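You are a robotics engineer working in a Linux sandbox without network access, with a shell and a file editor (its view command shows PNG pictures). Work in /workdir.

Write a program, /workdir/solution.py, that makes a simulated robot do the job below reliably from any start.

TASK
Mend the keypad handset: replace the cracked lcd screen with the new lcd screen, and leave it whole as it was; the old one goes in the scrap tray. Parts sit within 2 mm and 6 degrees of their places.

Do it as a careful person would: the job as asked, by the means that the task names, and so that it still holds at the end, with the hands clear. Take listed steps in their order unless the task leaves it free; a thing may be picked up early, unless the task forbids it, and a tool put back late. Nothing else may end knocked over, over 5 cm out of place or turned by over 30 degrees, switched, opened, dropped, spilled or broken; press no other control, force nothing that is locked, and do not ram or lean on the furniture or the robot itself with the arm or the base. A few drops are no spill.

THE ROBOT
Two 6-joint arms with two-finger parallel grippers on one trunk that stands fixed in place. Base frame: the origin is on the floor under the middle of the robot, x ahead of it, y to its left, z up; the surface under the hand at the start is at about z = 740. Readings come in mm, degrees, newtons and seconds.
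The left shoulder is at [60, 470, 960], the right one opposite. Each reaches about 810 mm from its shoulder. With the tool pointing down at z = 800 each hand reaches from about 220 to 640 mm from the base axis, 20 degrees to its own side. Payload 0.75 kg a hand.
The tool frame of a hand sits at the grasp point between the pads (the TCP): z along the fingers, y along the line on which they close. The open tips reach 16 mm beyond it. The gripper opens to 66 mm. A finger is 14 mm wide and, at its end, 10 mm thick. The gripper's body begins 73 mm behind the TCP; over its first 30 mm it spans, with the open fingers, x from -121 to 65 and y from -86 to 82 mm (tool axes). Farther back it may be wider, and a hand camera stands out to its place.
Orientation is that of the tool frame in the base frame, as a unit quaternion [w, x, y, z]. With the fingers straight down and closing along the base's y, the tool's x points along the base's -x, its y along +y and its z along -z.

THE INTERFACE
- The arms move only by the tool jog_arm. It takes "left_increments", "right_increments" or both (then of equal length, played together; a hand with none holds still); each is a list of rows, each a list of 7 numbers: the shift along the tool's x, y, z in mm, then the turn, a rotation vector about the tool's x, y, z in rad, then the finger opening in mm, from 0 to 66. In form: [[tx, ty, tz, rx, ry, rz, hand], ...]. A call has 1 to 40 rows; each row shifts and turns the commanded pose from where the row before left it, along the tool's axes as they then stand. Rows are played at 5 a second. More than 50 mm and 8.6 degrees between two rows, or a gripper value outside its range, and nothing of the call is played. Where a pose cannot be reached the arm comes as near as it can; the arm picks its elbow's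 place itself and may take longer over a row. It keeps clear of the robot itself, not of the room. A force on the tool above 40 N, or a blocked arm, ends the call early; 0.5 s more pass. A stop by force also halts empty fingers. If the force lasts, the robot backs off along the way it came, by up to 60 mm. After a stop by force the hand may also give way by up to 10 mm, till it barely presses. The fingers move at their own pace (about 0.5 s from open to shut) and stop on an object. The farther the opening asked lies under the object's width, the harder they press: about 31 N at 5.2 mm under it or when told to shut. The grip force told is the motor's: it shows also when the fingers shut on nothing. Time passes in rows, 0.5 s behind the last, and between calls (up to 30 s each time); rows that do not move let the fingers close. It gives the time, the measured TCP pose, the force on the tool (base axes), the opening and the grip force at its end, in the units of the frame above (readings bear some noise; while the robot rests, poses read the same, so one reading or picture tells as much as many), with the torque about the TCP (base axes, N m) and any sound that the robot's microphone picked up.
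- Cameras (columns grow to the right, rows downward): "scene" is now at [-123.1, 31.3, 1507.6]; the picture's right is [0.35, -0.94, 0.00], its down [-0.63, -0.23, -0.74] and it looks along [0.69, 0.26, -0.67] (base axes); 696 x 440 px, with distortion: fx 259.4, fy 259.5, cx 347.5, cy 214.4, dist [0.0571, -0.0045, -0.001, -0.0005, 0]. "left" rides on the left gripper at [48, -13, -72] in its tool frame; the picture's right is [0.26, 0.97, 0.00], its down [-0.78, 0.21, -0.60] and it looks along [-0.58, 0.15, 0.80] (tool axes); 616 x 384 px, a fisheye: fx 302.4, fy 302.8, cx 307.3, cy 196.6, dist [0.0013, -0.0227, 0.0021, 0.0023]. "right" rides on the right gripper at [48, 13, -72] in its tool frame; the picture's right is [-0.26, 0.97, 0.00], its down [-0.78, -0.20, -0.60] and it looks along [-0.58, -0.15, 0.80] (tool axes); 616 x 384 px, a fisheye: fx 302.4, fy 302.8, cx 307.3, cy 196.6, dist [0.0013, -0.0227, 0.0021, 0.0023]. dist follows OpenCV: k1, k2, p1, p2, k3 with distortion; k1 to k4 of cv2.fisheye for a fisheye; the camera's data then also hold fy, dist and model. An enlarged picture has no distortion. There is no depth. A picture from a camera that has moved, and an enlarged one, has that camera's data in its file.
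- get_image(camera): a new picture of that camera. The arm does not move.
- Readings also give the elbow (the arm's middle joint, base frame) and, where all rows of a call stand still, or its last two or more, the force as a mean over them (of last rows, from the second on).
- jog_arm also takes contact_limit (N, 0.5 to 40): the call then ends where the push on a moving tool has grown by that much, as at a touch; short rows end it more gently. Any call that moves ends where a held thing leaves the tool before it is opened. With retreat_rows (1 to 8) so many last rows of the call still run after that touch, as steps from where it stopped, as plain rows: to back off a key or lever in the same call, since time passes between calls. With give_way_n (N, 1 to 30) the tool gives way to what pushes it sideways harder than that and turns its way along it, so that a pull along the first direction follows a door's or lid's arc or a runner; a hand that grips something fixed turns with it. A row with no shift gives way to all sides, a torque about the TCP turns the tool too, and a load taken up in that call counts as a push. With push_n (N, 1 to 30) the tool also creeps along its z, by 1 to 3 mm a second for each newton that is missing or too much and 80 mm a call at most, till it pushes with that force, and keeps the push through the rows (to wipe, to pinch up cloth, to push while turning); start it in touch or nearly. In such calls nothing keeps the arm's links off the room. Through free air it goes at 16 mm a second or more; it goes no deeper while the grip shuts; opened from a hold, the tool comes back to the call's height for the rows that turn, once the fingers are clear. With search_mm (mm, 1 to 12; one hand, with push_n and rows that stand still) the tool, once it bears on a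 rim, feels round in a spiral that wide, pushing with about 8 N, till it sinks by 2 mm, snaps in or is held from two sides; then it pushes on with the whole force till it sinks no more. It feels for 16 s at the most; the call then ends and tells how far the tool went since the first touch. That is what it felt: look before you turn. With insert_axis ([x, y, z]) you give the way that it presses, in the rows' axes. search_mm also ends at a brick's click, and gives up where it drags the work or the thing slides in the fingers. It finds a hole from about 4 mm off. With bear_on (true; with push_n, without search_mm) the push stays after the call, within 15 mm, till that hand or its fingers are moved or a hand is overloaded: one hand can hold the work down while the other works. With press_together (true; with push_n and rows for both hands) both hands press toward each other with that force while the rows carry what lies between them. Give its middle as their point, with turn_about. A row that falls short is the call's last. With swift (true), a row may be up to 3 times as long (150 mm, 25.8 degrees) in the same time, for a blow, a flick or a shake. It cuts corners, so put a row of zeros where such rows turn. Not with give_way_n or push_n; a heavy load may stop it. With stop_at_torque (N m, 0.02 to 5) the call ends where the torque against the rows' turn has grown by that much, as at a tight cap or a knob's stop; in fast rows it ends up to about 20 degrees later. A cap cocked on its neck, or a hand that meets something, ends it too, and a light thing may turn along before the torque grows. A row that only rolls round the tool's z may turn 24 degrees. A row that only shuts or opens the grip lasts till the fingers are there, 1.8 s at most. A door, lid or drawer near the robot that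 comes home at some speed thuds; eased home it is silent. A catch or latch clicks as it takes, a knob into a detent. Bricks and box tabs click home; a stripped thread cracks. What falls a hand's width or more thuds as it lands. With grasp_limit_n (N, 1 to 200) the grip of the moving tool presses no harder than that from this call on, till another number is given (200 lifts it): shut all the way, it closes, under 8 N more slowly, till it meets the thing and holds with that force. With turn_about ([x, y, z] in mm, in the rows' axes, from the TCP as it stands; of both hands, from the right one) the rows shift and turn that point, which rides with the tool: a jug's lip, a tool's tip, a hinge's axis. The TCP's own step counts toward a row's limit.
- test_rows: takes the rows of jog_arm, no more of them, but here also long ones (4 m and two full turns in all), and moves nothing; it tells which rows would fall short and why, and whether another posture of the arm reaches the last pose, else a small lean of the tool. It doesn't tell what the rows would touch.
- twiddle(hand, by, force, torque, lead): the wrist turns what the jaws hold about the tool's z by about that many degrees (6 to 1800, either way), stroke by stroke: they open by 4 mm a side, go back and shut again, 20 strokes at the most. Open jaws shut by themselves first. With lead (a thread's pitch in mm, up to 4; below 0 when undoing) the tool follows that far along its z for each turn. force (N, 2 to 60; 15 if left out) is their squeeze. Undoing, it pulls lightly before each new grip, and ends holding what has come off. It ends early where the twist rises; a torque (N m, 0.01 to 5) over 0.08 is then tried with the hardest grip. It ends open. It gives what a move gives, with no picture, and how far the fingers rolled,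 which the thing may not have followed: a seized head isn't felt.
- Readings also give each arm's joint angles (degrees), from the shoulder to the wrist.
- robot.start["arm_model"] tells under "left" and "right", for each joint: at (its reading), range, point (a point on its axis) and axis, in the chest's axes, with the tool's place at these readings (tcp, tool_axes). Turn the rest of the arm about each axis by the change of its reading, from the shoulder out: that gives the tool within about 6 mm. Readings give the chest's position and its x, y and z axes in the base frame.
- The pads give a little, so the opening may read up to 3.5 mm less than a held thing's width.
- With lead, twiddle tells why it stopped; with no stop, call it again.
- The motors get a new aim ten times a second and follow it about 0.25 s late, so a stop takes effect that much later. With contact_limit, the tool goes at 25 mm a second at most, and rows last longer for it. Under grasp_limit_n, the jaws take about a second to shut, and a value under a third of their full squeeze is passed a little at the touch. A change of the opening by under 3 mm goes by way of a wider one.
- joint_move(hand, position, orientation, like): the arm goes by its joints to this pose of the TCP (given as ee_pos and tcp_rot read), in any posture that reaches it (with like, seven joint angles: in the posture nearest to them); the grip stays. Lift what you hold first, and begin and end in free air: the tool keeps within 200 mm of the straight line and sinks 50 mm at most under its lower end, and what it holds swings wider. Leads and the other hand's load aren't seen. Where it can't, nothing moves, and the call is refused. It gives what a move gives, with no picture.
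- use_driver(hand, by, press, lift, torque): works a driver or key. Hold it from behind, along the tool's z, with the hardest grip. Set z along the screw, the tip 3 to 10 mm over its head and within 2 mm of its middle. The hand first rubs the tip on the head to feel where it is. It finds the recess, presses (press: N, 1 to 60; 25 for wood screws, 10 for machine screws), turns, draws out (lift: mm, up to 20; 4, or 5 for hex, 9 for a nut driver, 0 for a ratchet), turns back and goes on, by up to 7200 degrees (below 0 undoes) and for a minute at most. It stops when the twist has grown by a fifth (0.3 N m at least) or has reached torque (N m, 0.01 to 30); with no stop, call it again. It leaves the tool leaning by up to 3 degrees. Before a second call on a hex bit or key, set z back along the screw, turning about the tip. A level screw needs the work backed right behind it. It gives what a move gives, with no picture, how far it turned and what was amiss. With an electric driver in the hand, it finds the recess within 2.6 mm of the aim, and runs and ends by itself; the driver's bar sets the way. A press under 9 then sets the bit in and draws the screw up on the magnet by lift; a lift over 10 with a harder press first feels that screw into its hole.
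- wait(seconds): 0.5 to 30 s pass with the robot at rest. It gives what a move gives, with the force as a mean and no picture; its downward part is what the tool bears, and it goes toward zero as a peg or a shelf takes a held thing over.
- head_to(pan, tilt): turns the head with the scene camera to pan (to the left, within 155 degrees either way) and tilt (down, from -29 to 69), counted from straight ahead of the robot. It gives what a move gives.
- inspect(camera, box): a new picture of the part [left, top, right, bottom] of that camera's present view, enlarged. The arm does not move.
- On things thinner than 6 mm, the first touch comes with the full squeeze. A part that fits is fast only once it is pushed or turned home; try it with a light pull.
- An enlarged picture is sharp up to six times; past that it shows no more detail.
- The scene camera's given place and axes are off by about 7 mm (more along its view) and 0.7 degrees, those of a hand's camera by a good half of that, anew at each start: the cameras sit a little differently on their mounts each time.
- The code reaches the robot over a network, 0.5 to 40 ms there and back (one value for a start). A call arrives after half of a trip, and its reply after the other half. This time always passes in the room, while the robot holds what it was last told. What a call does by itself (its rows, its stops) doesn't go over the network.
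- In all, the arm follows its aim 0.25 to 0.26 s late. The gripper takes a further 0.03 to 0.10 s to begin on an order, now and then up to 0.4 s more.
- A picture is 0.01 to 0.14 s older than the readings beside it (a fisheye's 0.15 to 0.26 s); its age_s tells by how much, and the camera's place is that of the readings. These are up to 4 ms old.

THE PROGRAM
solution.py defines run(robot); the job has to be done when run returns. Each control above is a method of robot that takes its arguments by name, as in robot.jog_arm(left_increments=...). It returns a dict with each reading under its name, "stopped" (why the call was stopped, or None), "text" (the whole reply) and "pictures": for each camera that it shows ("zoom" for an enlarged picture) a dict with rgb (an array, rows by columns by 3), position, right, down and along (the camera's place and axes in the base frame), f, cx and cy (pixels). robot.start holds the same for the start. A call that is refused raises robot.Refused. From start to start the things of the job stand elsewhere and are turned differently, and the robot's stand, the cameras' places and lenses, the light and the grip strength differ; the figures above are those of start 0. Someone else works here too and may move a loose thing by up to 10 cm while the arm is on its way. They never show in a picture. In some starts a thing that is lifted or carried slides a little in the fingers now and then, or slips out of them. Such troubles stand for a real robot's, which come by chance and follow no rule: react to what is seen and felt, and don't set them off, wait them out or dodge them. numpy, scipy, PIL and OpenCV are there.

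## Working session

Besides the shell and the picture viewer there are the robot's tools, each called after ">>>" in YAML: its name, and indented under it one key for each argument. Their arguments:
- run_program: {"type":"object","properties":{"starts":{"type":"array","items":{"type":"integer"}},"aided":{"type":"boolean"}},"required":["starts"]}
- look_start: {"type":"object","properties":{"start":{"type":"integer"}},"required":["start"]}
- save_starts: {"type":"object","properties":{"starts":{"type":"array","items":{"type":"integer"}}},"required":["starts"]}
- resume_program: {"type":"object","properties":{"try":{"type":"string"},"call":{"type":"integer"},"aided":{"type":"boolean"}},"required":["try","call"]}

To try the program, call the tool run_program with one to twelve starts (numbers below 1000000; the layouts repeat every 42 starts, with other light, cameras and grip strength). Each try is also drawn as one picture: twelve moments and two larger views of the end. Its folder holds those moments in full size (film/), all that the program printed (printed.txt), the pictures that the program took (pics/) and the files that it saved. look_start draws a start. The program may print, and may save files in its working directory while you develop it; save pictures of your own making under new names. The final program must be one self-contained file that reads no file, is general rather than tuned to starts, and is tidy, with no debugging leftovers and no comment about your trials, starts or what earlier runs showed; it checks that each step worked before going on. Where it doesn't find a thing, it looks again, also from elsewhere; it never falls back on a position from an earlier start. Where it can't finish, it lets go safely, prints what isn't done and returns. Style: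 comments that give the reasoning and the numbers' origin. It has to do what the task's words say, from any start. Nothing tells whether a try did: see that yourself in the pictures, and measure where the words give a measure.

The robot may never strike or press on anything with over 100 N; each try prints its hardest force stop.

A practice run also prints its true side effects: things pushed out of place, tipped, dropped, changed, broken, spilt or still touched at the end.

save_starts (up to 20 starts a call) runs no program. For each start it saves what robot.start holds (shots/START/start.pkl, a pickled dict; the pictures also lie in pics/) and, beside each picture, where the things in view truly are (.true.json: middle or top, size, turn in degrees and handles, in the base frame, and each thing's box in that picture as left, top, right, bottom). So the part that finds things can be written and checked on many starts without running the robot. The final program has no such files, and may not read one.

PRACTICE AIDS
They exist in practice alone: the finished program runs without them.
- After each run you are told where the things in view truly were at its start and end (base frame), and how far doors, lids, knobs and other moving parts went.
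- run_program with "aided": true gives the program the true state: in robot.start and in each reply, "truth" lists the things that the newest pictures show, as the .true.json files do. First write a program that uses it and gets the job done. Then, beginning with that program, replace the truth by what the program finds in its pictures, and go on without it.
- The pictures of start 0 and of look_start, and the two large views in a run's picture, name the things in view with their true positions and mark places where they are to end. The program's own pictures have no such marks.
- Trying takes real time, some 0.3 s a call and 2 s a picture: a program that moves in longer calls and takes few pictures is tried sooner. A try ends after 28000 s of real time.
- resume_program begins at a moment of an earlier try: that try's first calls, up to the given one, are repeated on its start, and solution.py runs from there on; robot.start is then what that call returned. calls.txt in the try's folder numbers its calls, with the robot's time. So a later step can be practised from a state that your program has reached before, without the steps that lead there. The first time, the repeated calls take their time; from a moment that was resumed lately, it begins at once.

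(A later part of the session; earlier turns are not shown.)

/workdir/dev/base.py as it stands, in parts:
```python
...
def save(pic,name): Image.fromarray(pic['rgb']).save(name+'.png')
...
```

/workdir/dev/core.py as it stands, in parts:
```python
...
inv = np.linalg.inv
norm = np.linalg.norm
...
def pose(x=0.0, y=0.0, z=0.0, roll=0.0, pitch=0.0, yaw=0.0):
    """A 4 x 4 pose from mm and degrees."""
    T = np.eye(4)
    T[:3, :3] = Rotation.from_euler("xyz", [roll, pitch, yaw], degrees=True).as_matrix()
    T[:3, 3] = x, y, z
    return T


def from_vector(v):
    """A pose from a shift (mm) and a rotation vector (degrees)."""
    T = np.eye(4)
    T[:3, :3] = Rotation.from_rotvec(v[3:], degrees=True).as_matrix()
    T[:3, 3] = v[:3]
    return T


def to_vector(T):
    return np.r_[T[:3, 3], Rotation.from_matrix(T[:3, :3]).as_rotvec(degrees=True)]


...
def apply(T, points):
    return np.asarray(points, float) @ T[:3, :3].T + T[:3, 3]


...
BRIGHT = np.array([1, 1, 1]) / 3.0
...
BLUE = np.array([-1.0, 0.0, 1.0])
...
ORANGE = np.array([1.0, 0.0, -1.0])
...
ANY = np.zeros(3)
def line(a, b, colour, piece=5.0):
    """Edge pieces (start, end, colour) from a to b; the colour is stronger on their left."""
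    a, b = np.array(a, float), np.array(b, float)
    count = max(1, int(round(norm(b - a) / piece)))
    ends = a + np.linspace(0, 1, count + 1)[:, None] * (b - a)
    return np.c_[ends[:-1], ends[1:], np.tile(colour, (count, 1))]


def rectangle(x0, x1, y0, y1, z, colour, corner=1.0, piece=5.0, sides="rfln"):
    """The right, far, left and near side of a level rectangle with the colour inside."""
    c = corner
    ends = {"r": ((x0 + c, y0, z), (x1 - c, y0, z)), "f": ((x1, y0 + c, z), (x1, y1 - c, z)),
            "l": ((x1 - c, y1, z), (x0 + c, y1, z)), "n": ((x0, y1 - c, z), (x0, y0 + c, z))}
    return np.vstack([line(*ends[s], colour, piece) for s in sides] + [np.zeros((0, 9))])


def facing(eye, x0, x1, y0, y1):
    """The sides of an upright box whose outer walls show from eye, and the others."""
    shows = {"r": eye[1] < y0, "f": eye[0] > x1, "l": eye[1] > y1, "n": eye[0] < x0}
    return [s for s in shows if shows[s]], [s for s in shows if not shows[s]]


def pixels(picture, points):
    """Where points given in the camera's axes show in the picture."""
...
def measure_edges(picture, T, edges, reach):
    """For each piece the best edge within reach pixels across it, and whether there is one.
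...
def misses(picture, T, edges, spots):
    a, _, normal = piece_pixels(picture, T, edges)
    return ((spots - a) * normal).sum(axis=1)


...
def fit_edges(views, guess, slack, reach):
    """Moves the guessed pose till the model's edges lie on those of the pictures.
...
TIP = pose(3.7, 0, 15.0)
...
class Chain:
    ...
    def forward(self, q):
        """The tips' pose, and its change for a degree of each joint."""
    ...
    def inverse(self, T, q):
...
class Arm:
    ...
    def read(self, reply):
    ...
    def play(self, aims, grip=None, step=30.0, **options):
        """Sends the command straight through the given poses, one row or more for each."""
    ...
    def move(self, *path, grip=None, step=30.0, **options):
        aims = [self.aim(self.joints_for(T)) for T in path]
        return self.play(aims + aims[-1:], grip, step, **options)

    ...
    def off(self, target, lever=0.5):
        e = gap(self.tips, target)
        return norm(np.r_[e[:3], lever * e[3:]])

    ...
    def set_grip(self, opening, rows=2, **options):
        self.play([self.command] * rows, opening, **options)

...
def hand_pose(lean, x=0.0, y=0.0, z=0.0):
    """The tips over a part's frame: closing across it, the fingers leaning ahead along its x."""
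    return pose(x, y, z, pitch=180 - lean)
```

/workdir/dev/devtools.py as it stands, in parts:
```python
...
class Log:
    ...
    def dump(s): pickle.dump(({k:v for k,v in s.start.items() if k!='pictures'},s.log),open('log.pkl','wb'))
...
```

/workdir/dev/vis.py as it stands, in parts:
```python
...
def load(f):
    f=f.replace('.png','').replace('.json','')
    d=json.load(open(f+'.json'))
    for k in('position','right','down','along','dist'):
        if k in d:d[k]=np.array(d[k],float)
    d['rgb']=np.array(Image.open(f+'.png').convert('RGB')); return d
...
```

View /tmp/m.png

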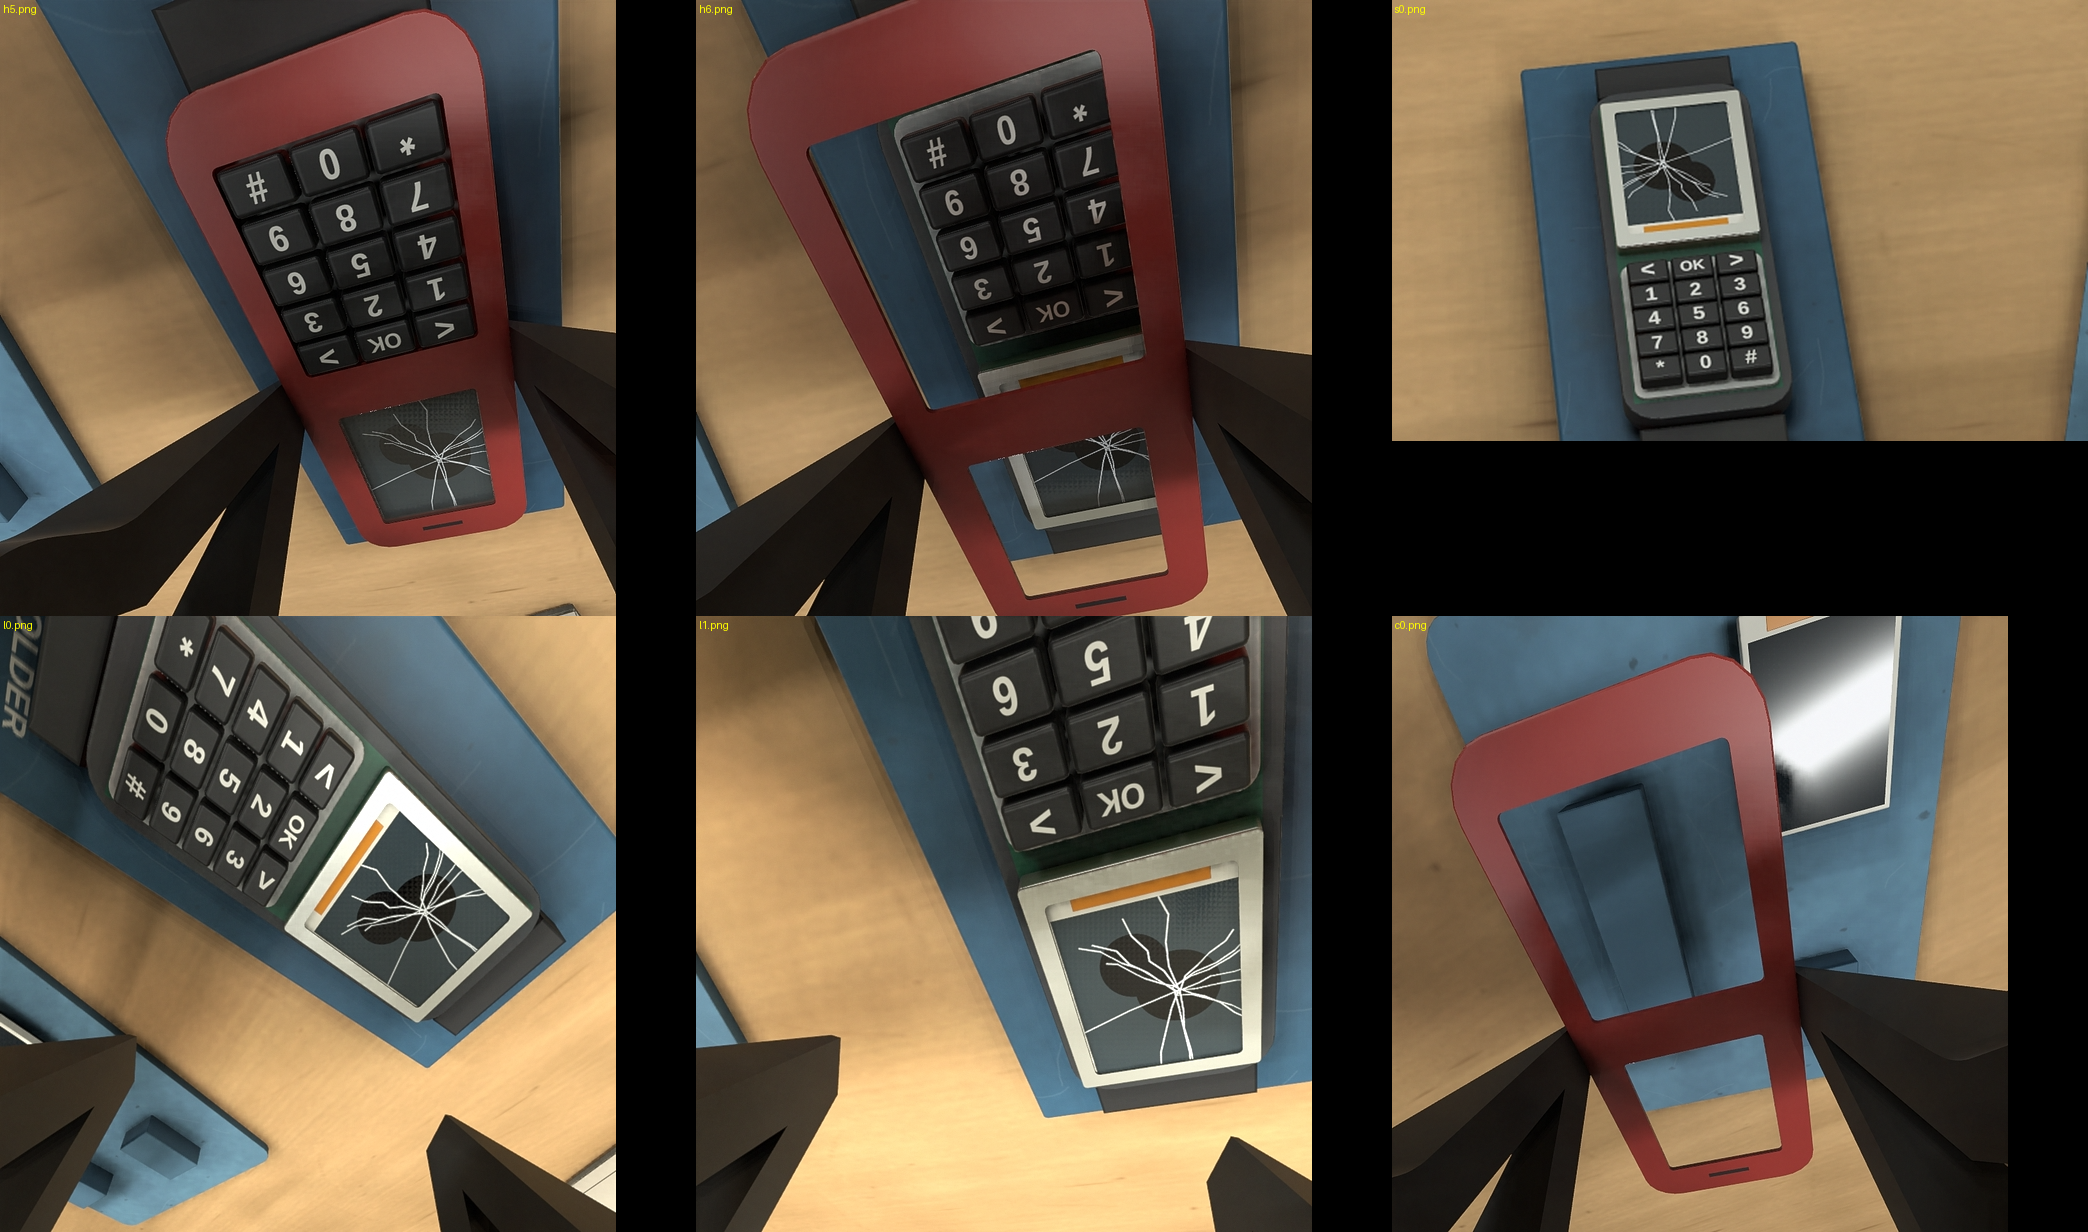

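```bash
cd /workdir; cat > dev/an2.py <<'EOF'
import pickle,sys; sys.path.insert(0,'/workdir/dev')
from core import *
np.set_printoptions(precision=2, suppress=True, linewidth=200,formatter={'float':lambda x:'%5.2f'%x})
st,log=pickle.load(open(sys.argv[1],'rb'))
st['pictures']={'right':dict(position=np.zeros(3),right=[1,0,0],down=[0,1,0],along=[0,0,1])}
class Rb: start=st
A=Arm(Rb,'right'); tool=A.command@inv(TIP)
for i,(n,kw,r) in enumerate(log):
    if n=='jog_arm' and 'right_increments' in kw:
        qs=[]
        for row in kw['right_increments']:
            tool=tool@from_vector(np.r_[row[:3],np.degrees(row[3:6])]); qs.append(A.chain.inverse(tool@TIP,A.q))
        q0=A.q; A.read(r)
        if len(qs)==4: print(i,'push-q0',qs[0]-q0,'dq',A.q-q0,'push-q',qs[0]-A.q,'rest-q',qs[-1]-A.q,A.force[:2])
EOF
python3 dev/an2.py runs/005_start2/log.pkl | sed -n 2,32p
```

```text
18 push-q0 [-0.86  0.91 -1.08  2.11  1.26 -0.77] dq [-0.69  0.69 -0.83  1.58  1.37 -0.41] push-q [-0.17  0.22 -0.24  0.53 -0.11 -0.35] rest-q [ 0.21 -0.58  0.31  0.03 -0.26  0.10] [ 1.50  1.50]
19 push-q0 [ 0.20 -0.58  0.94  1.10 -0.26 -0.68] dq [ 0.04  0.01  0.20  0.52 -0.09 -0.47] push-q [ 0.17 -0.59  0.73  0.58 -0.17 -0.21] rest-q [ 0.17 -0.59  0.19  0.08 -0.17  0.24] [ 0.70  0.30]
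20 push-q0 [ 0.20 -0.58 -0.38  0.05 -0.01  0.79] dq [ 0.00  0.01 -0.06 -0.22  0.12  0.45] push-q [ 0.20 -0.59 -0.32  0.28 -0.13  0.34] rest-q [ 0.20 -0.59  0.17  0.28 -0.28 -0.11] [-1.90 -2.00]
21 push-q0 [ 0.20 -0.58 -0.38  0.73 -0.27 -0.51] dq [-0.02 -0.01 -0.11 -0.21 -0.05 -0.16] push-q [ 0.22 -0.58 -0.27  0.93 -0.21 -0.35] rest-q [ 0.22 -0.58  0.24  0.43 -0.21 -0.04] [ 0.10 -0.70]
22 push-q0 [ 0.20 -0.58  0.23  1.16 -0.03 -0.42] dq [ 0.00 -0.03 -0.02  0.23  0.20  0.01] push-q [ 0.20 -0.56  0.25  0.94 -0.23 -0.43] rest-q [ 0.20 -0.56  0.25  0.40 -0.38 -0.10] [-0.40 -0.70]
23 push-q0 [ 0.20 -0.58  0.84  1.01 -0.67 -0.47] dq [ 0.00 -0.01  0.12  0.09 -0.07 -0.11] push-q [ 0.20 -0.57  0.72  0.92 -0.59 -0.36] rest-q [ 0.20 -0.57  0.21  0.36 -0.45 -0.01] [-1.60 -3.50]
24 push-q0 [ 0.20 -0.58  0.22  0.94 -0.75 -0.01] dq [-0.02 -0.01  0.01  0.09 -0.60  0.02] push-q [ 0.23 -0.57  0.21  0.85 -0.15 -0.03] rest-q [ 0.23 -0.57  0.21  0.29  0.06 -0.03] [ 4.80  5.30]
25 push-q0 [ 0.20 -0.58  0.22  0.30  0.28 -0.01] dq [ 0.05 -0.01  0.01 -0.06  0.71 -0.01] push-q [ 0.16 -0.57  0.21  0.36 -0.44 -0.00] rest-q [ 0.16 -0.57  0.21  0.36 -0.53 -0.00] [-2.20 -3.80]
26 push-q0 [ 0.20 -0.58  0.22  0.30 -0.68 -0.01] dq [-0.01  0.01 -0.02 -0.21 -0.43  0.02] push-q [ 0.21 -0.59  0.24  0.51 -0.25 -0.04] rest-q [ 0.21 -0.59  0.24  0.51 -0.20 -0.04] [ 2.60  3.10]
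27 push-q0 [ 0.20 -0.58  0.22  1.07 -0.07 -0.01] dq [-0.02  0.01 -0.04  0.29  0.26 -0.01] push-q [ 0.22 -0.59  0.26  0.78 -0.33 -0.01] rest-q [ 0.22 -0.59  0.26  0.21 -0.38 -0.01] [-0.70 -1.30]
30 push-q0 [ 0.71  1.56  1.14 -0.38 -0.96  0.57] dq [ 0.10  1.42  0.58 -0.50 -0.54  0.29] push-q [ 0.60  0.14  0.56  0.12 -0.43  0.28] rest-q [ 0.23 -0.66  0.05  0.67 -0.38 -0.08] [-2.20 -3.30]
31 push-q0 [ 0.22 -0.64 -0.69  1.32 -0.15 -0.51] dq [ 0.03 -0.00 -0.27  0.50  0.24  0.03] push-q [ 0.19 -0.64 -0.42  0.82 -0.39 -0.54] rest-q [ 0.19 -0.64  0.06  0.45 -0.44 -0.20] [-3.10 -5.40]
32 push-q0 [ 0.22 -0.64  0.10  0.00 -0.63 -0.57] dq [-0.03 -0.01 -0.05  0.07 -0.23 -0.12] push-q [ 0.25 -0.64  0.15 -0.06 -0.40 -0.46] rest-q [ 0.25 -0.64  0.15  0.30 -0.35 -0.08] [-0.70 -0.10]
33 push-q0 [ 0.22 -0.64  0.10 -0.09 -0.20 -0.10] dq [ 0.03 -0.00  0.02 -0.57 -0.07 -0.01] push-q [ 0.18 -0.64  0.08  0.48 -0.13 -0.09] rest-q [ 0.18 -0.64  0.08  0.89 -0.18 -0.09] [-0.70 -1.40]
34 push-q0 [ 0.22 -0.64  0.10  1.26 -0.05 -0.10] dq [-0.01  0.01 -0.05  0.60  0.15 -0.09] push-q [ 0.22 -0.65  0.15  0.66 -0.20 -0.01] rest-q [ 0.22 -0.65  0.15  0.35 -0.29 -0.01] [ 0.10 -0.20]
35 push-q0 [ 0.22 -0.64  0.10  0.04 -0.11  0.39] dq [-0.00 -0.03  0.04 -0.01 -0.19  0.00] push-q [ 0.22 -0.61  0.05  0.05  0.08  0.39] rest-q [ 0.22 -0.61  0.05  0.31 -0.02  0.02] [ 0.00  1.10]
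36 push-q0 [ 0.22 -0.64  0.10 -0.05  0.16  0.47] dq [ 0.00  0.02 -0.05 -0.31  0.02  0.32] push-q [ 0.21 -0.66  0.14  0.26  0.14  0.15] rest-q [ 0.21 -0.66  0.14  0.56 -0.00 -0.25] [ 1.80  3.60]
37 push-q0 [ 0.22 -0.64  0.10  0.87  0.30 -0.68] dq [-0.01  0.02 -0.04  0.10  0.28 -0.43] push-q [ 0.22 -0.66  0.14  0.77  0.02 -0.25] rest-q [ 0.22 -0.66  0.14  0.50 -0.16  0.12] [ 1.70 -0.40]
38 push-q0 [ 0.22 -0.64  0.10  0.48  0.07  0.53] dq [ 0.02 -0.01 -0.03 -0.07  0.18  0.43] push-q [ 0.20 -0.63  0.12  0.55 -0.11  0.10] rest-q [ 0.20 -0.63  0.12  0.55 -0.28 -0.20] [-1.90 -2.00]
39 push-q0 [ 0.22 -0.64  0.72  0.83 -0.62 -0.52] dq [-0.01 -0.00 -0.02  0.19 -0.01 -0.20] push-q [ 0.23 -0.64  0.73  0.64 -0.61 -0.31] rest-q [ 0.23 -0.64  0.23  0.35 -0.45 -0.05] [-3.60 -4.60]
41 push-q0 [-0.26  1.11 -0.57  0.84 -1.12  0.20] dq [-0.05  0.93 -0.49  0.30 -0.97  0.19] push-q [-0.20  0.18 -0.08  0.54 -0.16  0.00] rest-q [ 0.18 -0.62  0.44  0.28  0.09 -0.25] [ 3.70  6.20]
42 push-q0 [-0.23  0.20  1.02 -0.01  0.37 -0.53] dq [-0.09  0.11  0.14 -0.29  0.83 -0.51] push-q [-0.14  0.09  0.87  0.28 -0.46 -0.02] rest-q [ 0.25 -0.71  0.41  0.51 -0.62  0.19] [-1.00 -3.10]
43 push-q0 [ 0.22 -0.66  0.33  0.91 -0.69  0.33] dq [ 0.00  0.01 -0.02  0.31 -0.12  0.13] push-q [ 0.22 -0.67  0.35  0.60 -0.57  0.20] rest-q [ 0.22 -0.67  0.35  0.40 -0.52  0.05] [ 0.00 -0.70]
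44 push-q0 [ 0.22 -0.66  0.33  0.42 -0.65  0.00] dq [-0.03 -0.00  0.01 -0.21 -0.49  0.17] push-q [ 0.25 -0.66  0.32  0.63 -0.16 -0.17] rest-q [ 0.25 -0.66  0.32  0.63 -0.06 -0.17] [ 3.80  4.60]
45 push-q0 [ 0.22 -0.66  0.33  0.87  0.06 -0.32] dq [ 0.03 -0.00 -0.02  0.21  0.47  0.01] push-q [ 0.19 -0.66  0.35  0.66 -0.41 -0.33] rest-q [ 0.19 -0.66  0.35  0.46 -0.46 -0.16] [-1.20 -2.50]
46 push-q0 [ 0.22 -0.66  0.33  0.44 -0.52 -0.39] dq [ 0.01 -0.02 -0.01  0.00  0.01  0.00] push-q [ 0.21 -0.65  0.34  0.43 -0.53 -0.39] rest-q [ 0.21 -0.65  0.34  0.43 -0.48 -0.19] [-1.30 -2.50]
47 push-q0 [ 0.22 -0.66  0.33  0.18 -0.56 -0.41] dq [-0.01 -0.04  0.10 -0.19 -0.67 -0.08] push-q [ 0.23 -0.63  0.22  0.38  0.11 -0.33] rest-q [ 0.23 -0.63  0.22  0.58  0.18 -0.11] [ 5.30  7.10]
48 push-q0 [ 0.22 -0.66  0.33  0.83  0.26 -0.10] dq [-0.01  0.04  0.00  0.21  0.28  0.00] push-q [ 0.23 -0.70  0.32  0.62 -0.02 -0.10] rest-q [ 0.23 -0.70  0.32  0.45 -0.07 -0.10] [ 1.50  1.10]
49 push-q0 [ 0.22 -0.66  0.33  0.48  0.03 -0.39] dq [ 0.01 -0.02  0.01  0.00  0.01  0.00] push-q [ 0.21 -0.65  0.32  0.48  0.02 -0.39] rest-q [ 0.21 -0.65  0.32  0.48 -0.07 -0.17] [ 0.70  1.60]
50 push-q0 [ 0.22 -0.66  0.33  0.48  0.06 -0.43] dq [ 0.00 -0.01  0.00  0.00  0.01 -0.00] push-q [ 0.22 -0.65  0.33  0.48  0.05 -0.43] rest-q [ 0.22 -0.65  0.33  0.48 -0.05 -0.20] [ 0.70  1.00]
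52 push-q0 [ 0.69  0.87  1.06  0.04 -1.20  0.34] dq [ 0.13  0.74  0.21 -0.24 -0.70 -0.02] push-q [ 0.56  0.13  0.85  0.28 -0.49  0.36] rest-q [ 0.18 -0.66  0.37  0.44 -0.37  0.11] [ 1.10  1.90]
```

```bash
cd /workdir; cat > dev/e2.py <<'EOF'
def run(robot):
    robot=Log(robot)
    np.set_printoptions(formatter={'float':lambda x:'%5.2f'%x})
    L,R=Arm(robot,'left'),Arm(robot,'right')
    L.move(hand_pose(0,330,330,1000))
    t=hand_pose(4,380,-50,830)
    R.move(t); robot.wait(seconds=25); R.set_grip(66)
    qc=R.chain.inverse(R.command,R.q); q0=R.q.copy()
    F=lambda d:R.chain.forward(qc+d)[0]
    e=np.eye(6)
    def show(n): print('#',n,R.q-q0,R.force,np.array(R.reply['right_moment']),R.reply['time'])
    for g in [60,50,60,50,60,50,60,50]: R.set_grip(g,3); show(f'grip{g}')
    for k in [1,2,3,4,5,6,5,4,3,2,1,0,-1,-2,-3,-2,-1,0]: R.play([F(e[4]*.12*k)]); show('j5 %5.2f'%(.12*k))
    for k in [1,2,3,4,5,6,5,4,3,2,1,0,-1,-2,-3,-4,-5,0]: R.play([F(e[3]*.16*k)]); show('j4 %5.2f'%(.16*k))
    for i in range(5): R.play([F(e[4]*.8),F(0*e[4])]); show('j5pulse')
    for i in range(5): R.play([F(e[0]*.3),F(0*e[4])]); show('j1pulse')
    for i in range(5): R.play([F(e[1]*.6),F(0*e[4])]); show('j2pulse')
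    robot.dump()
EOF
cat dev/core.py dev/devtools.py dev/e2.py > solution.py
```

```text
(no output)
```

>>> run_program:
  starts: [2]

```text
start 2: the program ran to its end; ended at 84 s after 63 calls; force stops 0; side effects: none; picture: runs/006_start2/film.png
truly, at the start (base frame, mm): new lcd screen middle [298.0, -186.0, 755.0], turned -107.0 degrees; keypad phone middle [365.0, -50.0, 767.0], turned -90.0 degrees; keypad middle [337.0, -50.0, 774.0], turned -90.0 degrees; screen bezel middle [389.0, -50.0, 773.0], turned -90.0 degrees; phone front middle [365.0, -50.0, 772.0], turned -90.0 degrees; cracked lcd screen middle [389.0, -50.0, 772.0], turned -90.0 degrees; scrap top [403.0, 137.0, 744.0], turned -127.0 degrees; spare screen board middle [332.0, -225.0, 750.0], turned -107.0 degrees; scrap tray middle [403.0, 137.0, 751.0], turned -127.0 degrees; phone holder middle [365.0, -50.0, 753.0], turned -90.0 degrees; keypad phone leaflet middle [700.0, -173.0, 873.0], turned -73.0 degrees; pressure plate middle [465.0, -533.0, 757.0], turned -90.0 degrees; replacement screen middle [305.0, -533.0, 754.0], turned -90.0 degrees; phone board middle [385.0, -625.0, 746.0], turned -90.0 degrees; foam pad middle [465.0, -625.0, 755.0], turned -90.0 degrees; purple phone middle [305.0, -625.0, 757.0], turned -90.0 degrees
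truly, at the end (base frame, mm): new lcd screen middle [298.0, -186.0, 755.0], turned -107.0 degrees; keypad phone middle [365.0, -50.0, 767.0], turned -90.0 degrees; keypad middle [337.0, -50.0, 774.0], turned -90.0 degrees; screen bezel middle [389.0, -50.0, 773.0], turned -90.0 degrees; phone front middle [365.0, -50.0, 772.0], turned -90.0 degrees; cracked lcd screen middle [389.0, -50.0, 772.0], turned -90.0 degrees; scrap top [403.0, 137.0, 744.0], turned -127.0 degrees; phone holder middle [365.0, -50.0, 753.0], turned -90.0 degrees; scrap tray middle [403.0, 137.0, 751.0], turned -127.0 degrees; spare screen board middle [332.0, -225.0, 750.0], turned -107.0 degrees; keypad phone leaflet middle [700.0, -173.0, 873.0], turned -73.0 degrees; folded blue t-shirt middle [405.0, 546.0, 769.0], turned -89.0 degrees; folded blue t-shirt middle [411.0, 538.0, 749.0], turned -91.0 degrees
  0.04  0.82 -0.09  0.01] [-2.20 -2.90 -0.20] [ 0.04 -0.07 -0.06] 61.0
# j4  0.64 [-0.03  0.13  0.04  0.82 -0.09  0.01] [ 0.80  1.30  0.50] [-0.05 -0.01 -0.04] 61.8
# j4  0.48 [-0.03  0.15  0.03  0.50 -0.13  0.01] [-1.10 -1.70  0.50] [-0.04  0.06  0.07] 62.5
# j4  0.32 [-0.01  0.15  0.03  0.44 -0.12  0.02] [ 1.20  1.10  0.20] [ 0.02  0.10  0.04] 63.3
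# j4  0.16 [-0.01  0.12  0.08  0.43 -0.16  0.02] [ 1.70  2.50  0.00] [-0.02  0.06  0.01] 64.0
# j4  0.00 [-0.01  0.12  0.04  0.14 -0.15  0.02] [-2.80 -3.00  0.20] [ 0.10 -0.01  0.06] 64.8
# j4 -0.16 [-0.01  0.12  0.04  0.14 -0.15  0.02] [ 2.10  1.00 -0.30] [-0.03  0.08  0.01] 65.5
# j4 -0.32 [-0.00  0.12  0.05 -0.21 -0.15  0.02] [ 2.10  2.50  1.50] [-0.02  0.04  0.04] 66.3
# j4 -0.48 [-0.01  0.11  0.06 -0.21 -0.14  0.02] [ 1.10  1.80  1.10] [-0.01  0.08  0.04] 67.0
# j4 -0.64 [ 0.01  0.13  0.07 -0.52 -0.13  0.03] [-1.90 -3.60 -0.70] [ 0.10  0.04  0.05] 67.7
# j4 -0.80 [ 0.01  0.13  0.07 -0.52 -0.13  0.03] [-1.30 -3.00  0.80] [ 0.09  0.03  0.05] 68.5
# j4  0.00 [ 0.00  0.15  0.06 -0.20 -0.05  0.02] [-2.30 -2.90 -0.10] [ 0.01 -0.11  0.06] 69.2
# j5pulse [ 0.00  0.12  0.02  0.10  0.21  0.02] [-2.60 -3.20 -0.40] [ 0.06 -0.06  0.00] 70.2
# j5pulse [ 0.00  0.15  0.02  0.12 -0.11  0.02] [ 2.40  3.10  1.10] [-0.11  0.03  0.02] 71.1
# j5pulse [ 0.01  0.16  0.01  0.10  0.19  0.02] [-2.00 -2.30  0.20] [-0.10  0.07 -0.03] 72.1
# j5pulse [ 0.01  0.16 -0.01  0.11 -0.03  0.02] [ 0.00 -0.90  0.40] [-0.09  0.04  0.00] 73.0
# j5pulse [ 0.01  0.14  0.07  0.10 -0.24  0.03] [ 3.60  5.50 -0.10] [-0.06  0.06  0.02] 74.0
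# j1pulse [-0.01  0.13  0.08  0.10 -0.33  0.10] [ 4.30  6.10  0.40] [-0.08  0.06 -0.01] 74.9
# j1pulse [ 0.00  0.13  0.15  0.08 -0.45  0.10] [ 3.90  5.40  0.90] [-0.09  0.04  0.04] 75.8
# j1pulse [-0.01  0.14  0.15  0.10 -0.35  0.03] [ 1.10  2.80 -0.20] [-0.10  0.01  0.00] 76.8
# j1pulse [-0.01  0.13  0.17  0.09  0.07  0.02] [-3.60 -4.80 -0.10] [ 0.07  0.03 -0.01] 77.7
# j1pulse [ 0.01  0.14  0.14  0.09 -0.29 -0.00] [ 0.40  0.50  0.70] [-0.06  0.06  0.01] 78.7
# j2pulse [ 0.03  0.17  0.09  0.00  0.17  0.01] [-2.40 -4.60  0.10] [-0.02  0.05 -0.03] 79.6
# j2pulse [ 0.02  0.16  0.07  0.02  0.07  0.01] [-1.60 -1.90  0.30] [-0.09  0.05  0.01] 80.6
# j2pulse [ 0.01  0.14 -0.14  0.01  0.16  0.00] [-1.90 -1.10  0.50] [-0.08  0.07  0.04] 81.6
# j2pulse [-0.01  0.14 -0.13  0.11  0.18  0.02] [-2.40 -3.90  0.40] [-0.07  0.00  0.02] 82.5
# j2pulse [ 0.03  0.28 -0.16  0.20  0.20  0.02] [-3.70 -5.50 -0.90] [ 0.11 -0.01 -0.03] 83.5
```

```bash
cd /workdir; grep '^#' runs/006_start2/printed.txt | head -36 | cut -c1-100
```

```text
# grip60 [-0.01  0.01  0.03  0.22  0.02  0.01] [-2.90 -2.80  1.00] [-0.04  0.02 -0.06] 32.7
# grip50 [ 0.00  0.00  0.02 -0.09 -0.08  0.01] [-0.40 -1.40  1.30] [-0.03  0.08  0.07] 33.9
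# grip60 [-0.02  0.01  0.02  0.21 -0.09  0.01] [-1.00 -3.20  0.90] [-0.07  0.02 -0.05] 35.2
# grip50 [-0.00  0.05 -0.04  0.13  0.14  0.02] [-5.00 -5.60  0.50] [ 0.08 -0.01  0.02] 36.6
# grip60 [ 0.00  0.08 -0.07  0.13  0.39  0.02] [ 0.10  0.30  0.30] [-0.12  0.02 -0.02] 38.4
# grip50 [ 0.00  0.08 -0.07  0.13  0.31  0.02] [-0.70  0.00  0.50] [-0.08  0.01  0.01] 39.8
# grip60 [ 0.00  0.06 -0.08  0.14  0.11  0.02] [ 0.50 -0.40  1.00] [-0.09  0.05  0.01] 41.1
# grip50 [-0.00  0.06 -0.08  0.13  0.19  0.02] [-1.90 -2.20  0.40] [ 0.12 -0.03  0.04] 42.4
# j5  0.12 [-0.00  0.05 -0.07  0.13  0.11  0.02] [ 0.60  1.40  1.10] [-0.03  0.12  0.01] 43.2
# j5  0.24 [-0.00  0.04 -0.03  0.13  0.07  0.02] [ 0.90  1.90  1.30] [-0.04  0.06  0.00] 43.9
# j5  0.36 [ 0.00  0.06 -0.01  0.12  0.28  0.02] [-1.10 -1.90  0.00] [ 0.13  0.03 -0.01] 44.7
# j5  0.48 [ 0.00  0.08 -0.05  0.12  0.33  0.02] [-1.20 -1.50  0.20] [ 0.07  0.02  0.00] 45.4
# j5  0.60 [ 0.00  0.08 -0.05  0.12  0.33  0.02] [-1.20 -1.50 -0.60] [ 0.02 -0.01  0.01] 46.2
# j5  0.72 [-0.02  0.07 -0.01  0.09  0.56 -0.02] [-0.30 -2.60 -0.10] [ 0.12  0.00  0.01] 46.9
# j5  0.60 [-0.02  0.08 -0.01  0.09  0.55 -0.02] [-1.40 -1.60  1.40] [ 0.12 -0.05  0.02] 47.7
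# j5  0.48 [-0.02  0.10 -0.05  0.09  0.68 -0.02] [-3.80 -4.40 -0.90] [ 0.08 -0.02  0.01] 48.4
# j5  0.36 [-0.03  0.09 -0.07  0.08  0.43 -0.02] [ 0.60  0.30  0.30] [-0.09  0.03 -0.02] 49.1
# j5  0.24 [-0.03  0.10 -0.07  0.08  0.43 -0.02] [ 1.70  0.30  0.70] [-0.08  0.05  0.02] 49.9
# j5  0.12 [-0.03  0.09 -0.06  0.09  0.34 -0.02] [-2.40 -2.60  0.00] [-0.09  0.07  0.01] 50.6
# j5  0.00 [-0.00  0.12 -0.09  0.12  0.10 -0.01] [ 0.00  0.20  1.20] [-0.07  0.03  0.02] 51.4
# j5 -0.12 [-0.00  0.12 -0.09  0.12  0.10 -0.01] [-0.20  1.00  0.90] [-0.09  0.04 -0.01] 52.1
# j5 -0.24 [-0.01  0.09 -0.04  0.12 -0.26 -0.01] [ 0.60  0.60  1.20] [-0.08  0.03  0.05] 52.9
# j5 -0.36 [-0.01  0.07 -0.00  0.13 -0.30  0.02] [ 0.30  1.20  0.50] [-0.09  0.05 -0.04] 53.6
# j5 -0.24 [-0.01  0.08 -0.01  0.13 -0.31  0.02] [ 0.40  0.60  2.20] [-0.07  0.02 -0.02] 54.4
# j5 -0.12 [-0.01  0.11  0.02  0.10 -0.40 -0.01] [ 4.20  6.20  0.50] [-0.09  0.04  0.03] 55.1
# j5  0.00 [-0.02  0.11  0.06  0.10 -0.16 -0.01] [-1.20 -1.60  0.70] [ 0.10  0.01  0.04] 55.8
# j4  0.16 [-0.02  0.11  0.06  0.10 -0.16 -0.01] [-1.00 -2.00 -0.40] [ 0.11 -0.01  0.03] 56.6
# j4  0.32 [-0.01  0.12  0.05  0.33 -0.17 -0.00] [-0.30  1.00  0.50] [-0.03 -0.06  0.00] 57.3
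# j4  0.48 [-0.01  0.10  0.09  0.33 -0.20  0.00] [ 0.90  0.20 -0.90] [ 0.04 -0.10  0.01] 58.1
# j4  0.64 [ 0.01  0.10  0.05  0.53 -0.15  0.01] [ 1.70  1.60 -0.20] [-0.04 -0.06 -0.04] 58.8
# j4  0.80 [-0.03  0.11  0.07  0.79 -0.14  0.01] [ 0.90  0.40  0.80] [-0.01 -0.05 -0.07] 59.6
# j4  0.96 [-0.03  0.11  0.08  0.81 -0.13  0.01] [-2.10 -2.40  0.10] [ 0.03 -0.08  0.01] 60.3
# j4  0.80 [-0.03  0.13  0.04  0.82 -0.09  0.01] [-2.20 -2.90 -0.20] [ 0.04 -0.07 -0.06] 61.0
# j4  0.64 [-0.03  0.13  0.04  0.82 -0.09  0.01] [ 0.80  1.30  0.50] [-0.05 -0.01 -0.04] 61.8
# j4  0.48 [-0.03  0.15  0.03  0.50 -0.13  0.01] [-1.10 -1.70  0.50] [-0.04  0.06  0.07] 62.5
# j4  0.32 [-0.01  0.15  0.03  0.44 -0.12  0.02] [ 1.20  1.10  0.20] [ 0.02  0.10  0.04] 63.3
```

```bash
cd /workdir; cat > dev/off.py <<'EOF'
import sys,json,glob,pickle; sys.path.insert(0,'/workdir/dev')
exec(open('/workdir/dev/core.py').read()); exec(open('/workdir/dev/devtools.py').read())
from scipy.optimize import least_squares
def kept(f):
    d=pickle.load(open(f+'.pkl','rb')); d['pic']['rgb']=np.array(Image.open(f+'.png').convert('RGB')); return d
def ortho(pic,T,x,y,z,s,grid=10):
    X,Y=np.meshgrid(x[1]-(np.arange(int((x[1]-x[0])*s))+.5)/s,y[1]-(np.arange(int((y[1]-y[0])*s))+.5)/s,indexing='ij')
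    uv=pixels(pic,apply(T,np.stack([X,Y,0*X+z],-1))).astype(np.float32)
    im=cv2.remap(pic['rgb'],uv[...,0],uv[...,1],cv2.INTER_CUBIC)
    if grid:
        for a in range(int(np.ceil(x[0]/grid))*grid,x[1],grid):
            for b in range(int(np.ceil(y[0]/grid))*grid,y[1],grid):
                cv2.circle(im,(int((y[1]-b)*s),int((x[1]-a)*s)),2 if a==0 or b==0 else 1,(255,0,255),-1)
    return im
def bundle(pics,Ts,modelf,par,free,rngs=(8,4,3)):
    par=dict(par);Ts=list(Ts)
    for rng in rngs:
        eyes=[inv(T)[:3,3] for T in Ts]; D=[]
        for i,(p,T,e) in enumerate(zip(pics,Ts,eyes)):
            M,ok,_=measure_edges(p,T,modelf(par,e,i),rng);D.append((M,ok))
        n=len(free);v=np.zeros(n+6*len(pics))
        def res(i,v):
            q=dict(par);q.update({k:par[k]+x for k,x in zip(free,v)})
            return misses(pics[i],Ts[i]@from_vector(v[n+6*i:n+6*i+6]),modelf(q,eyes[i],i)[D[i][1]],D[i][0][D[i][1]])
        r=[];J=[]
        for i in range(len(pics)):
            r0=res(i,v);Ji=np.zeros((len(r0),len(v)))
            for k in [*range(n),*range(n+6*i,n+6*i+6)]:
                u=v.copy();u[k]+=1e-4;Ji[:,k]=(res(i,u)-r0)/1e-4
            r.append(r0);J.append(Ji)
        r=np.concatenate(r);J=np.vstack(J)
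        for sc in (4,2,1,1,1,1,1):
            s=sc*rng/6;w=s**2/(s**2+(r+J@v)**2)**2
            H=J.T@(w[:,None]*J)+np.diag(np.r_[np.ones(n)*.1,np.ones(len(v)-n)*.05]);v=np.linalg.solve(H,-J.T@(w*r))
        par.update({k:par[k]+x for k,x in zip(free,v)})
        Ts=[T@from_vector(v[n+6*i:n+6*i+6]) for i,T in enumerate(Ts)]
    sd=np.sqrt(np.diag(inv(H)))[:n]*.4
    print('med %.2f'%np.median(np.abs(r+J@v)),' '.join('%s=%.2f(%.2f)'%(k,par[k],s) for k,s in zip(free,sd)))
    return par,Ts
def rectn(x0,x1,y0,y1,z,c,m=1,n=(5,5),sides='rfln'):
    ends={"r":((x0+m,y0,z),(x1-m,y0,z)),"f":((x1,y0+m,z),(x1,y1-m,z)),"l":((x1-m,y1,z),(x0+m,y1,z)),"n":((x0,y1-m,z),(x0,y0+m,z))}
    return np.vstack([line(*ends[s],c,norm(np.subtract(*ends[s]))/n[s in'fn']) for s in sides]+[np.zeros((0,9))])
def show(ims,cols,f='/tmp/m.png',scale=1):
    H=max(i.shape[0] for i in ims);W=max(i.shape[1] for i in ims);m=np.zeros((H*((len(ims)+cols-1)//cols),W*cols,3),np.uint8)
    for k,i in enumerate(ims): m[k//cols*H:k//cols*H+i.shape[0],k%cols*W:k%cols*W+i.shape[1]]=i
    if scale!=1:m=cv2.resize(m,None,fx=scale,fy=scale,interpolation=cv2.INTER_AREA)
    Image.fromarray(m).save(f)
EOF
cat > dev/ba4.py <<'EOF'
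exec(open('/workdir/dev/off.py').read())
ds=[kept(f'/workdir/runs/005_start2/b{i}') for i in range(5)]
Ts=[]
for d in ds:
    f=fit_edges([(d['pic'],lambda T:rectangle(-85,85,-65,65,-6,BLUE,12,10))],d['T'],[8,8,8,2,2,2],10);Ts.append(f.T);print(f.hits,f.shown)
pickle.dump(Ts,open('/tmp/bT.pkl','wb'))
show([ortho(ds[i]['pic'],Ts[i],(-90,90),(-70,70),z,3.2) for i,z in((0,7),(2,10),(3,10),(4,10))],4)
EOF
python3 dev/ba4.py
```

```text
38 38
33 33
39 39
34 34
36 38
```

View /tmp/m.png

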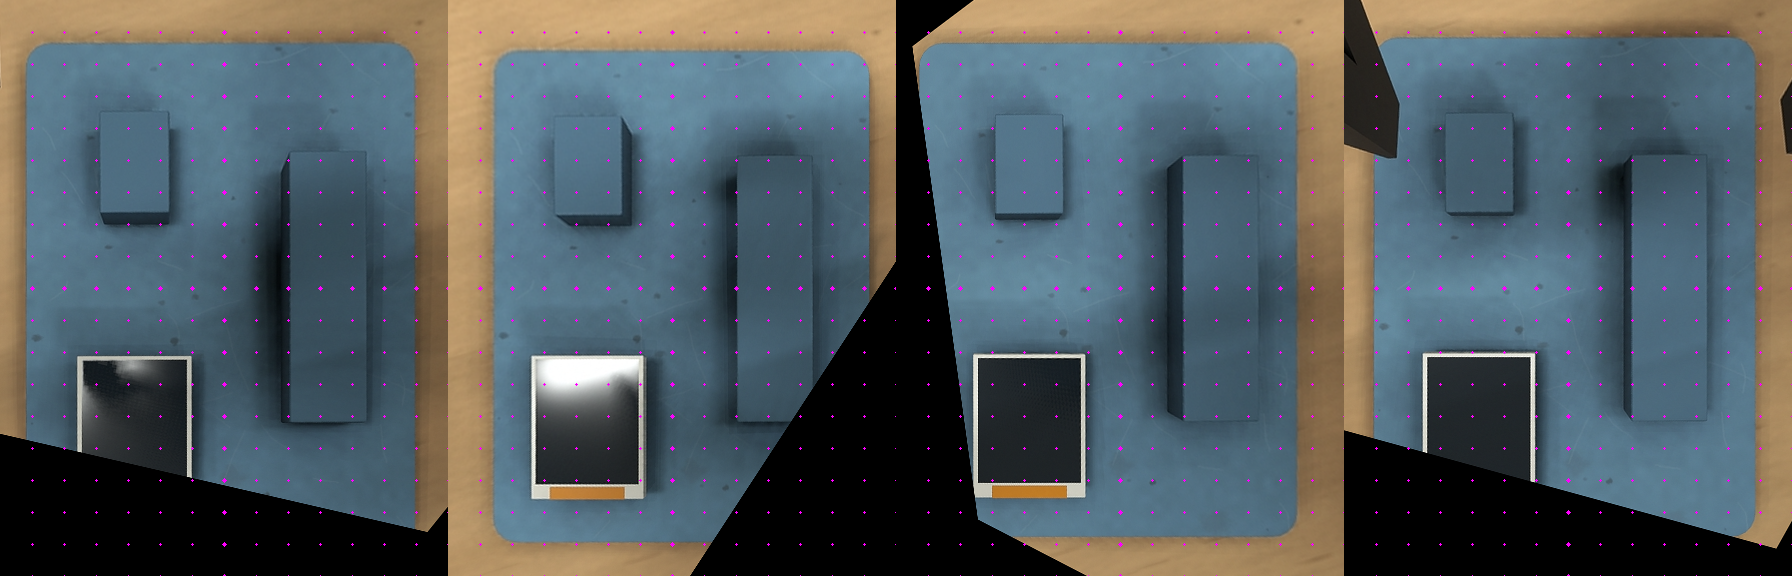

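```bash
cd /workdir; cat > dev/ba5.py <<'EOF'
exec(open('/workdir/dev/off.py').read())
ds=[kept(f'/workdir/runs/005_start2/b{i}') for i in range(5)]
pics=[d['pic'] for d in ds];Ts=pickle.load(open('/tmp/bT.pkl','rb'))
par=dict(ax=0,ay=-31.5,al=42,aw=12,az=10,bx=38.5,by=28.5,bl=15.5,bw=10.5,bz=7,cx=-43.5,cy=28.5,cz=7,i0=-18.4,i1=21.8,iw=16.6,o0=-22.7,o1=-18.9,ow=12,ll=23,lw=18)
def model(p,e,i):
    o=[rectn(-85,85,-65,65,-6,BLUE,12,(14,10))]
    o.append(rectn(p['ax']-p['al'],p['ax']+p['al'],p['ay']-p['aw'],p['ay']+p['aw'],p['az'],ANY,1,(10,3)))
    o.append(rectn(p['bx']-p['bl'],p['bx']+p['bl'],p['by']-p['bw'],p['by']+p['bw'],p['bz'],ANY,1,(5,3)))
    x,y,z=p['cx'],p['cy'],p['cz']
    o.append(rectn(x-p['ll'],x+p['ll'],y-p['lw'],y+p['lw'],z,BRIGHT,1,(6,5),facing(e,-66.5,-20.5,10.5,46.5)[1]))
    o.append(rectn(x+p['i0'],x+p['i1'],y-p['iw'],y+p['iw'],z,-BRIGHT,1,(6,5)))
    o.append(rectn(x+p['o0'],x+p['o1'],y-p['ow'],y+p['ow'],z,ORANGE,.7,(1,4)))
    return np.vstack(o)
par,Ts=bundle(pics,Ts,model,par,list(par),(6,4,3,3))
ds=[kept(f'/workdir/runs/005_start2/{i}') for i in ('l0','l1','h6')]
pics=[d['pic'] for d in ds];Ts=[]
for d in ds[:2]:
    m=lambda T:np.vstack([rectangle(-80,80,-42,42,-16,BLUE,3,8),rectangle(-1.5,49.5,-20.5,20.5,5,BRIGHT,2,5,facing(inv(T)[:3,3],-1.5,49.5,-20.5,20.5)[1])])
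    f=max((fit_edges([(d['pic'],m)],d['T']@pose(a,b),[8,8,8,2,2,2],4) for a in(-8,-4,0,4,8) for b in(-8,-4,0,4,8)),key=lambda f:f.hits);Ts.append(f.T);print(f.hits,f.shown,to_vector(inv(d['T'])@f.T))
h=kept('/workdir/runs/005_start2/h1');pickle.dump(Ts,open('/tmp/lT.pkl','wb'))
show([ortho(pics[0],Ts[0],(-62,62),(-28,28),5,8,5),ortho(pics[1],Ts[1],(-62,62),(-28,28),5,8,5),ortho(h['pic'],h['T'],(-62,62),(-28,28),7,8,5)],3)
EOF
python3 dev/ba5.py
```

```text
med 0.08 ax=-0.17(0.04) ay=-32.03(0.04) al=41.86(0.03) aw=11.80(0.01) az=8.72(0.11) bx=40.05(0.06) by=28.03(0.03) bl=15.77(0.02) bw=10.77(0.01) bz=5.28(0.12) cx=-44.13(0.04) cy=28.11(0.03) cz=5.87(0.12) i0=-18.18(0.03) i1=21.88(0.03) iw=16.51(0.02) o0=-23.05(0.03) o1=-19.02(0.03) ow=12.01(0.03) ll=23.02(0.03) lw=17.97(0.02)
44 49 [ 0.4   8.07 -2.08 -1.12  0.97  0.67]
37 48 [ 2.08 10.42 -5.   -0.47  0.86  1.15]
```

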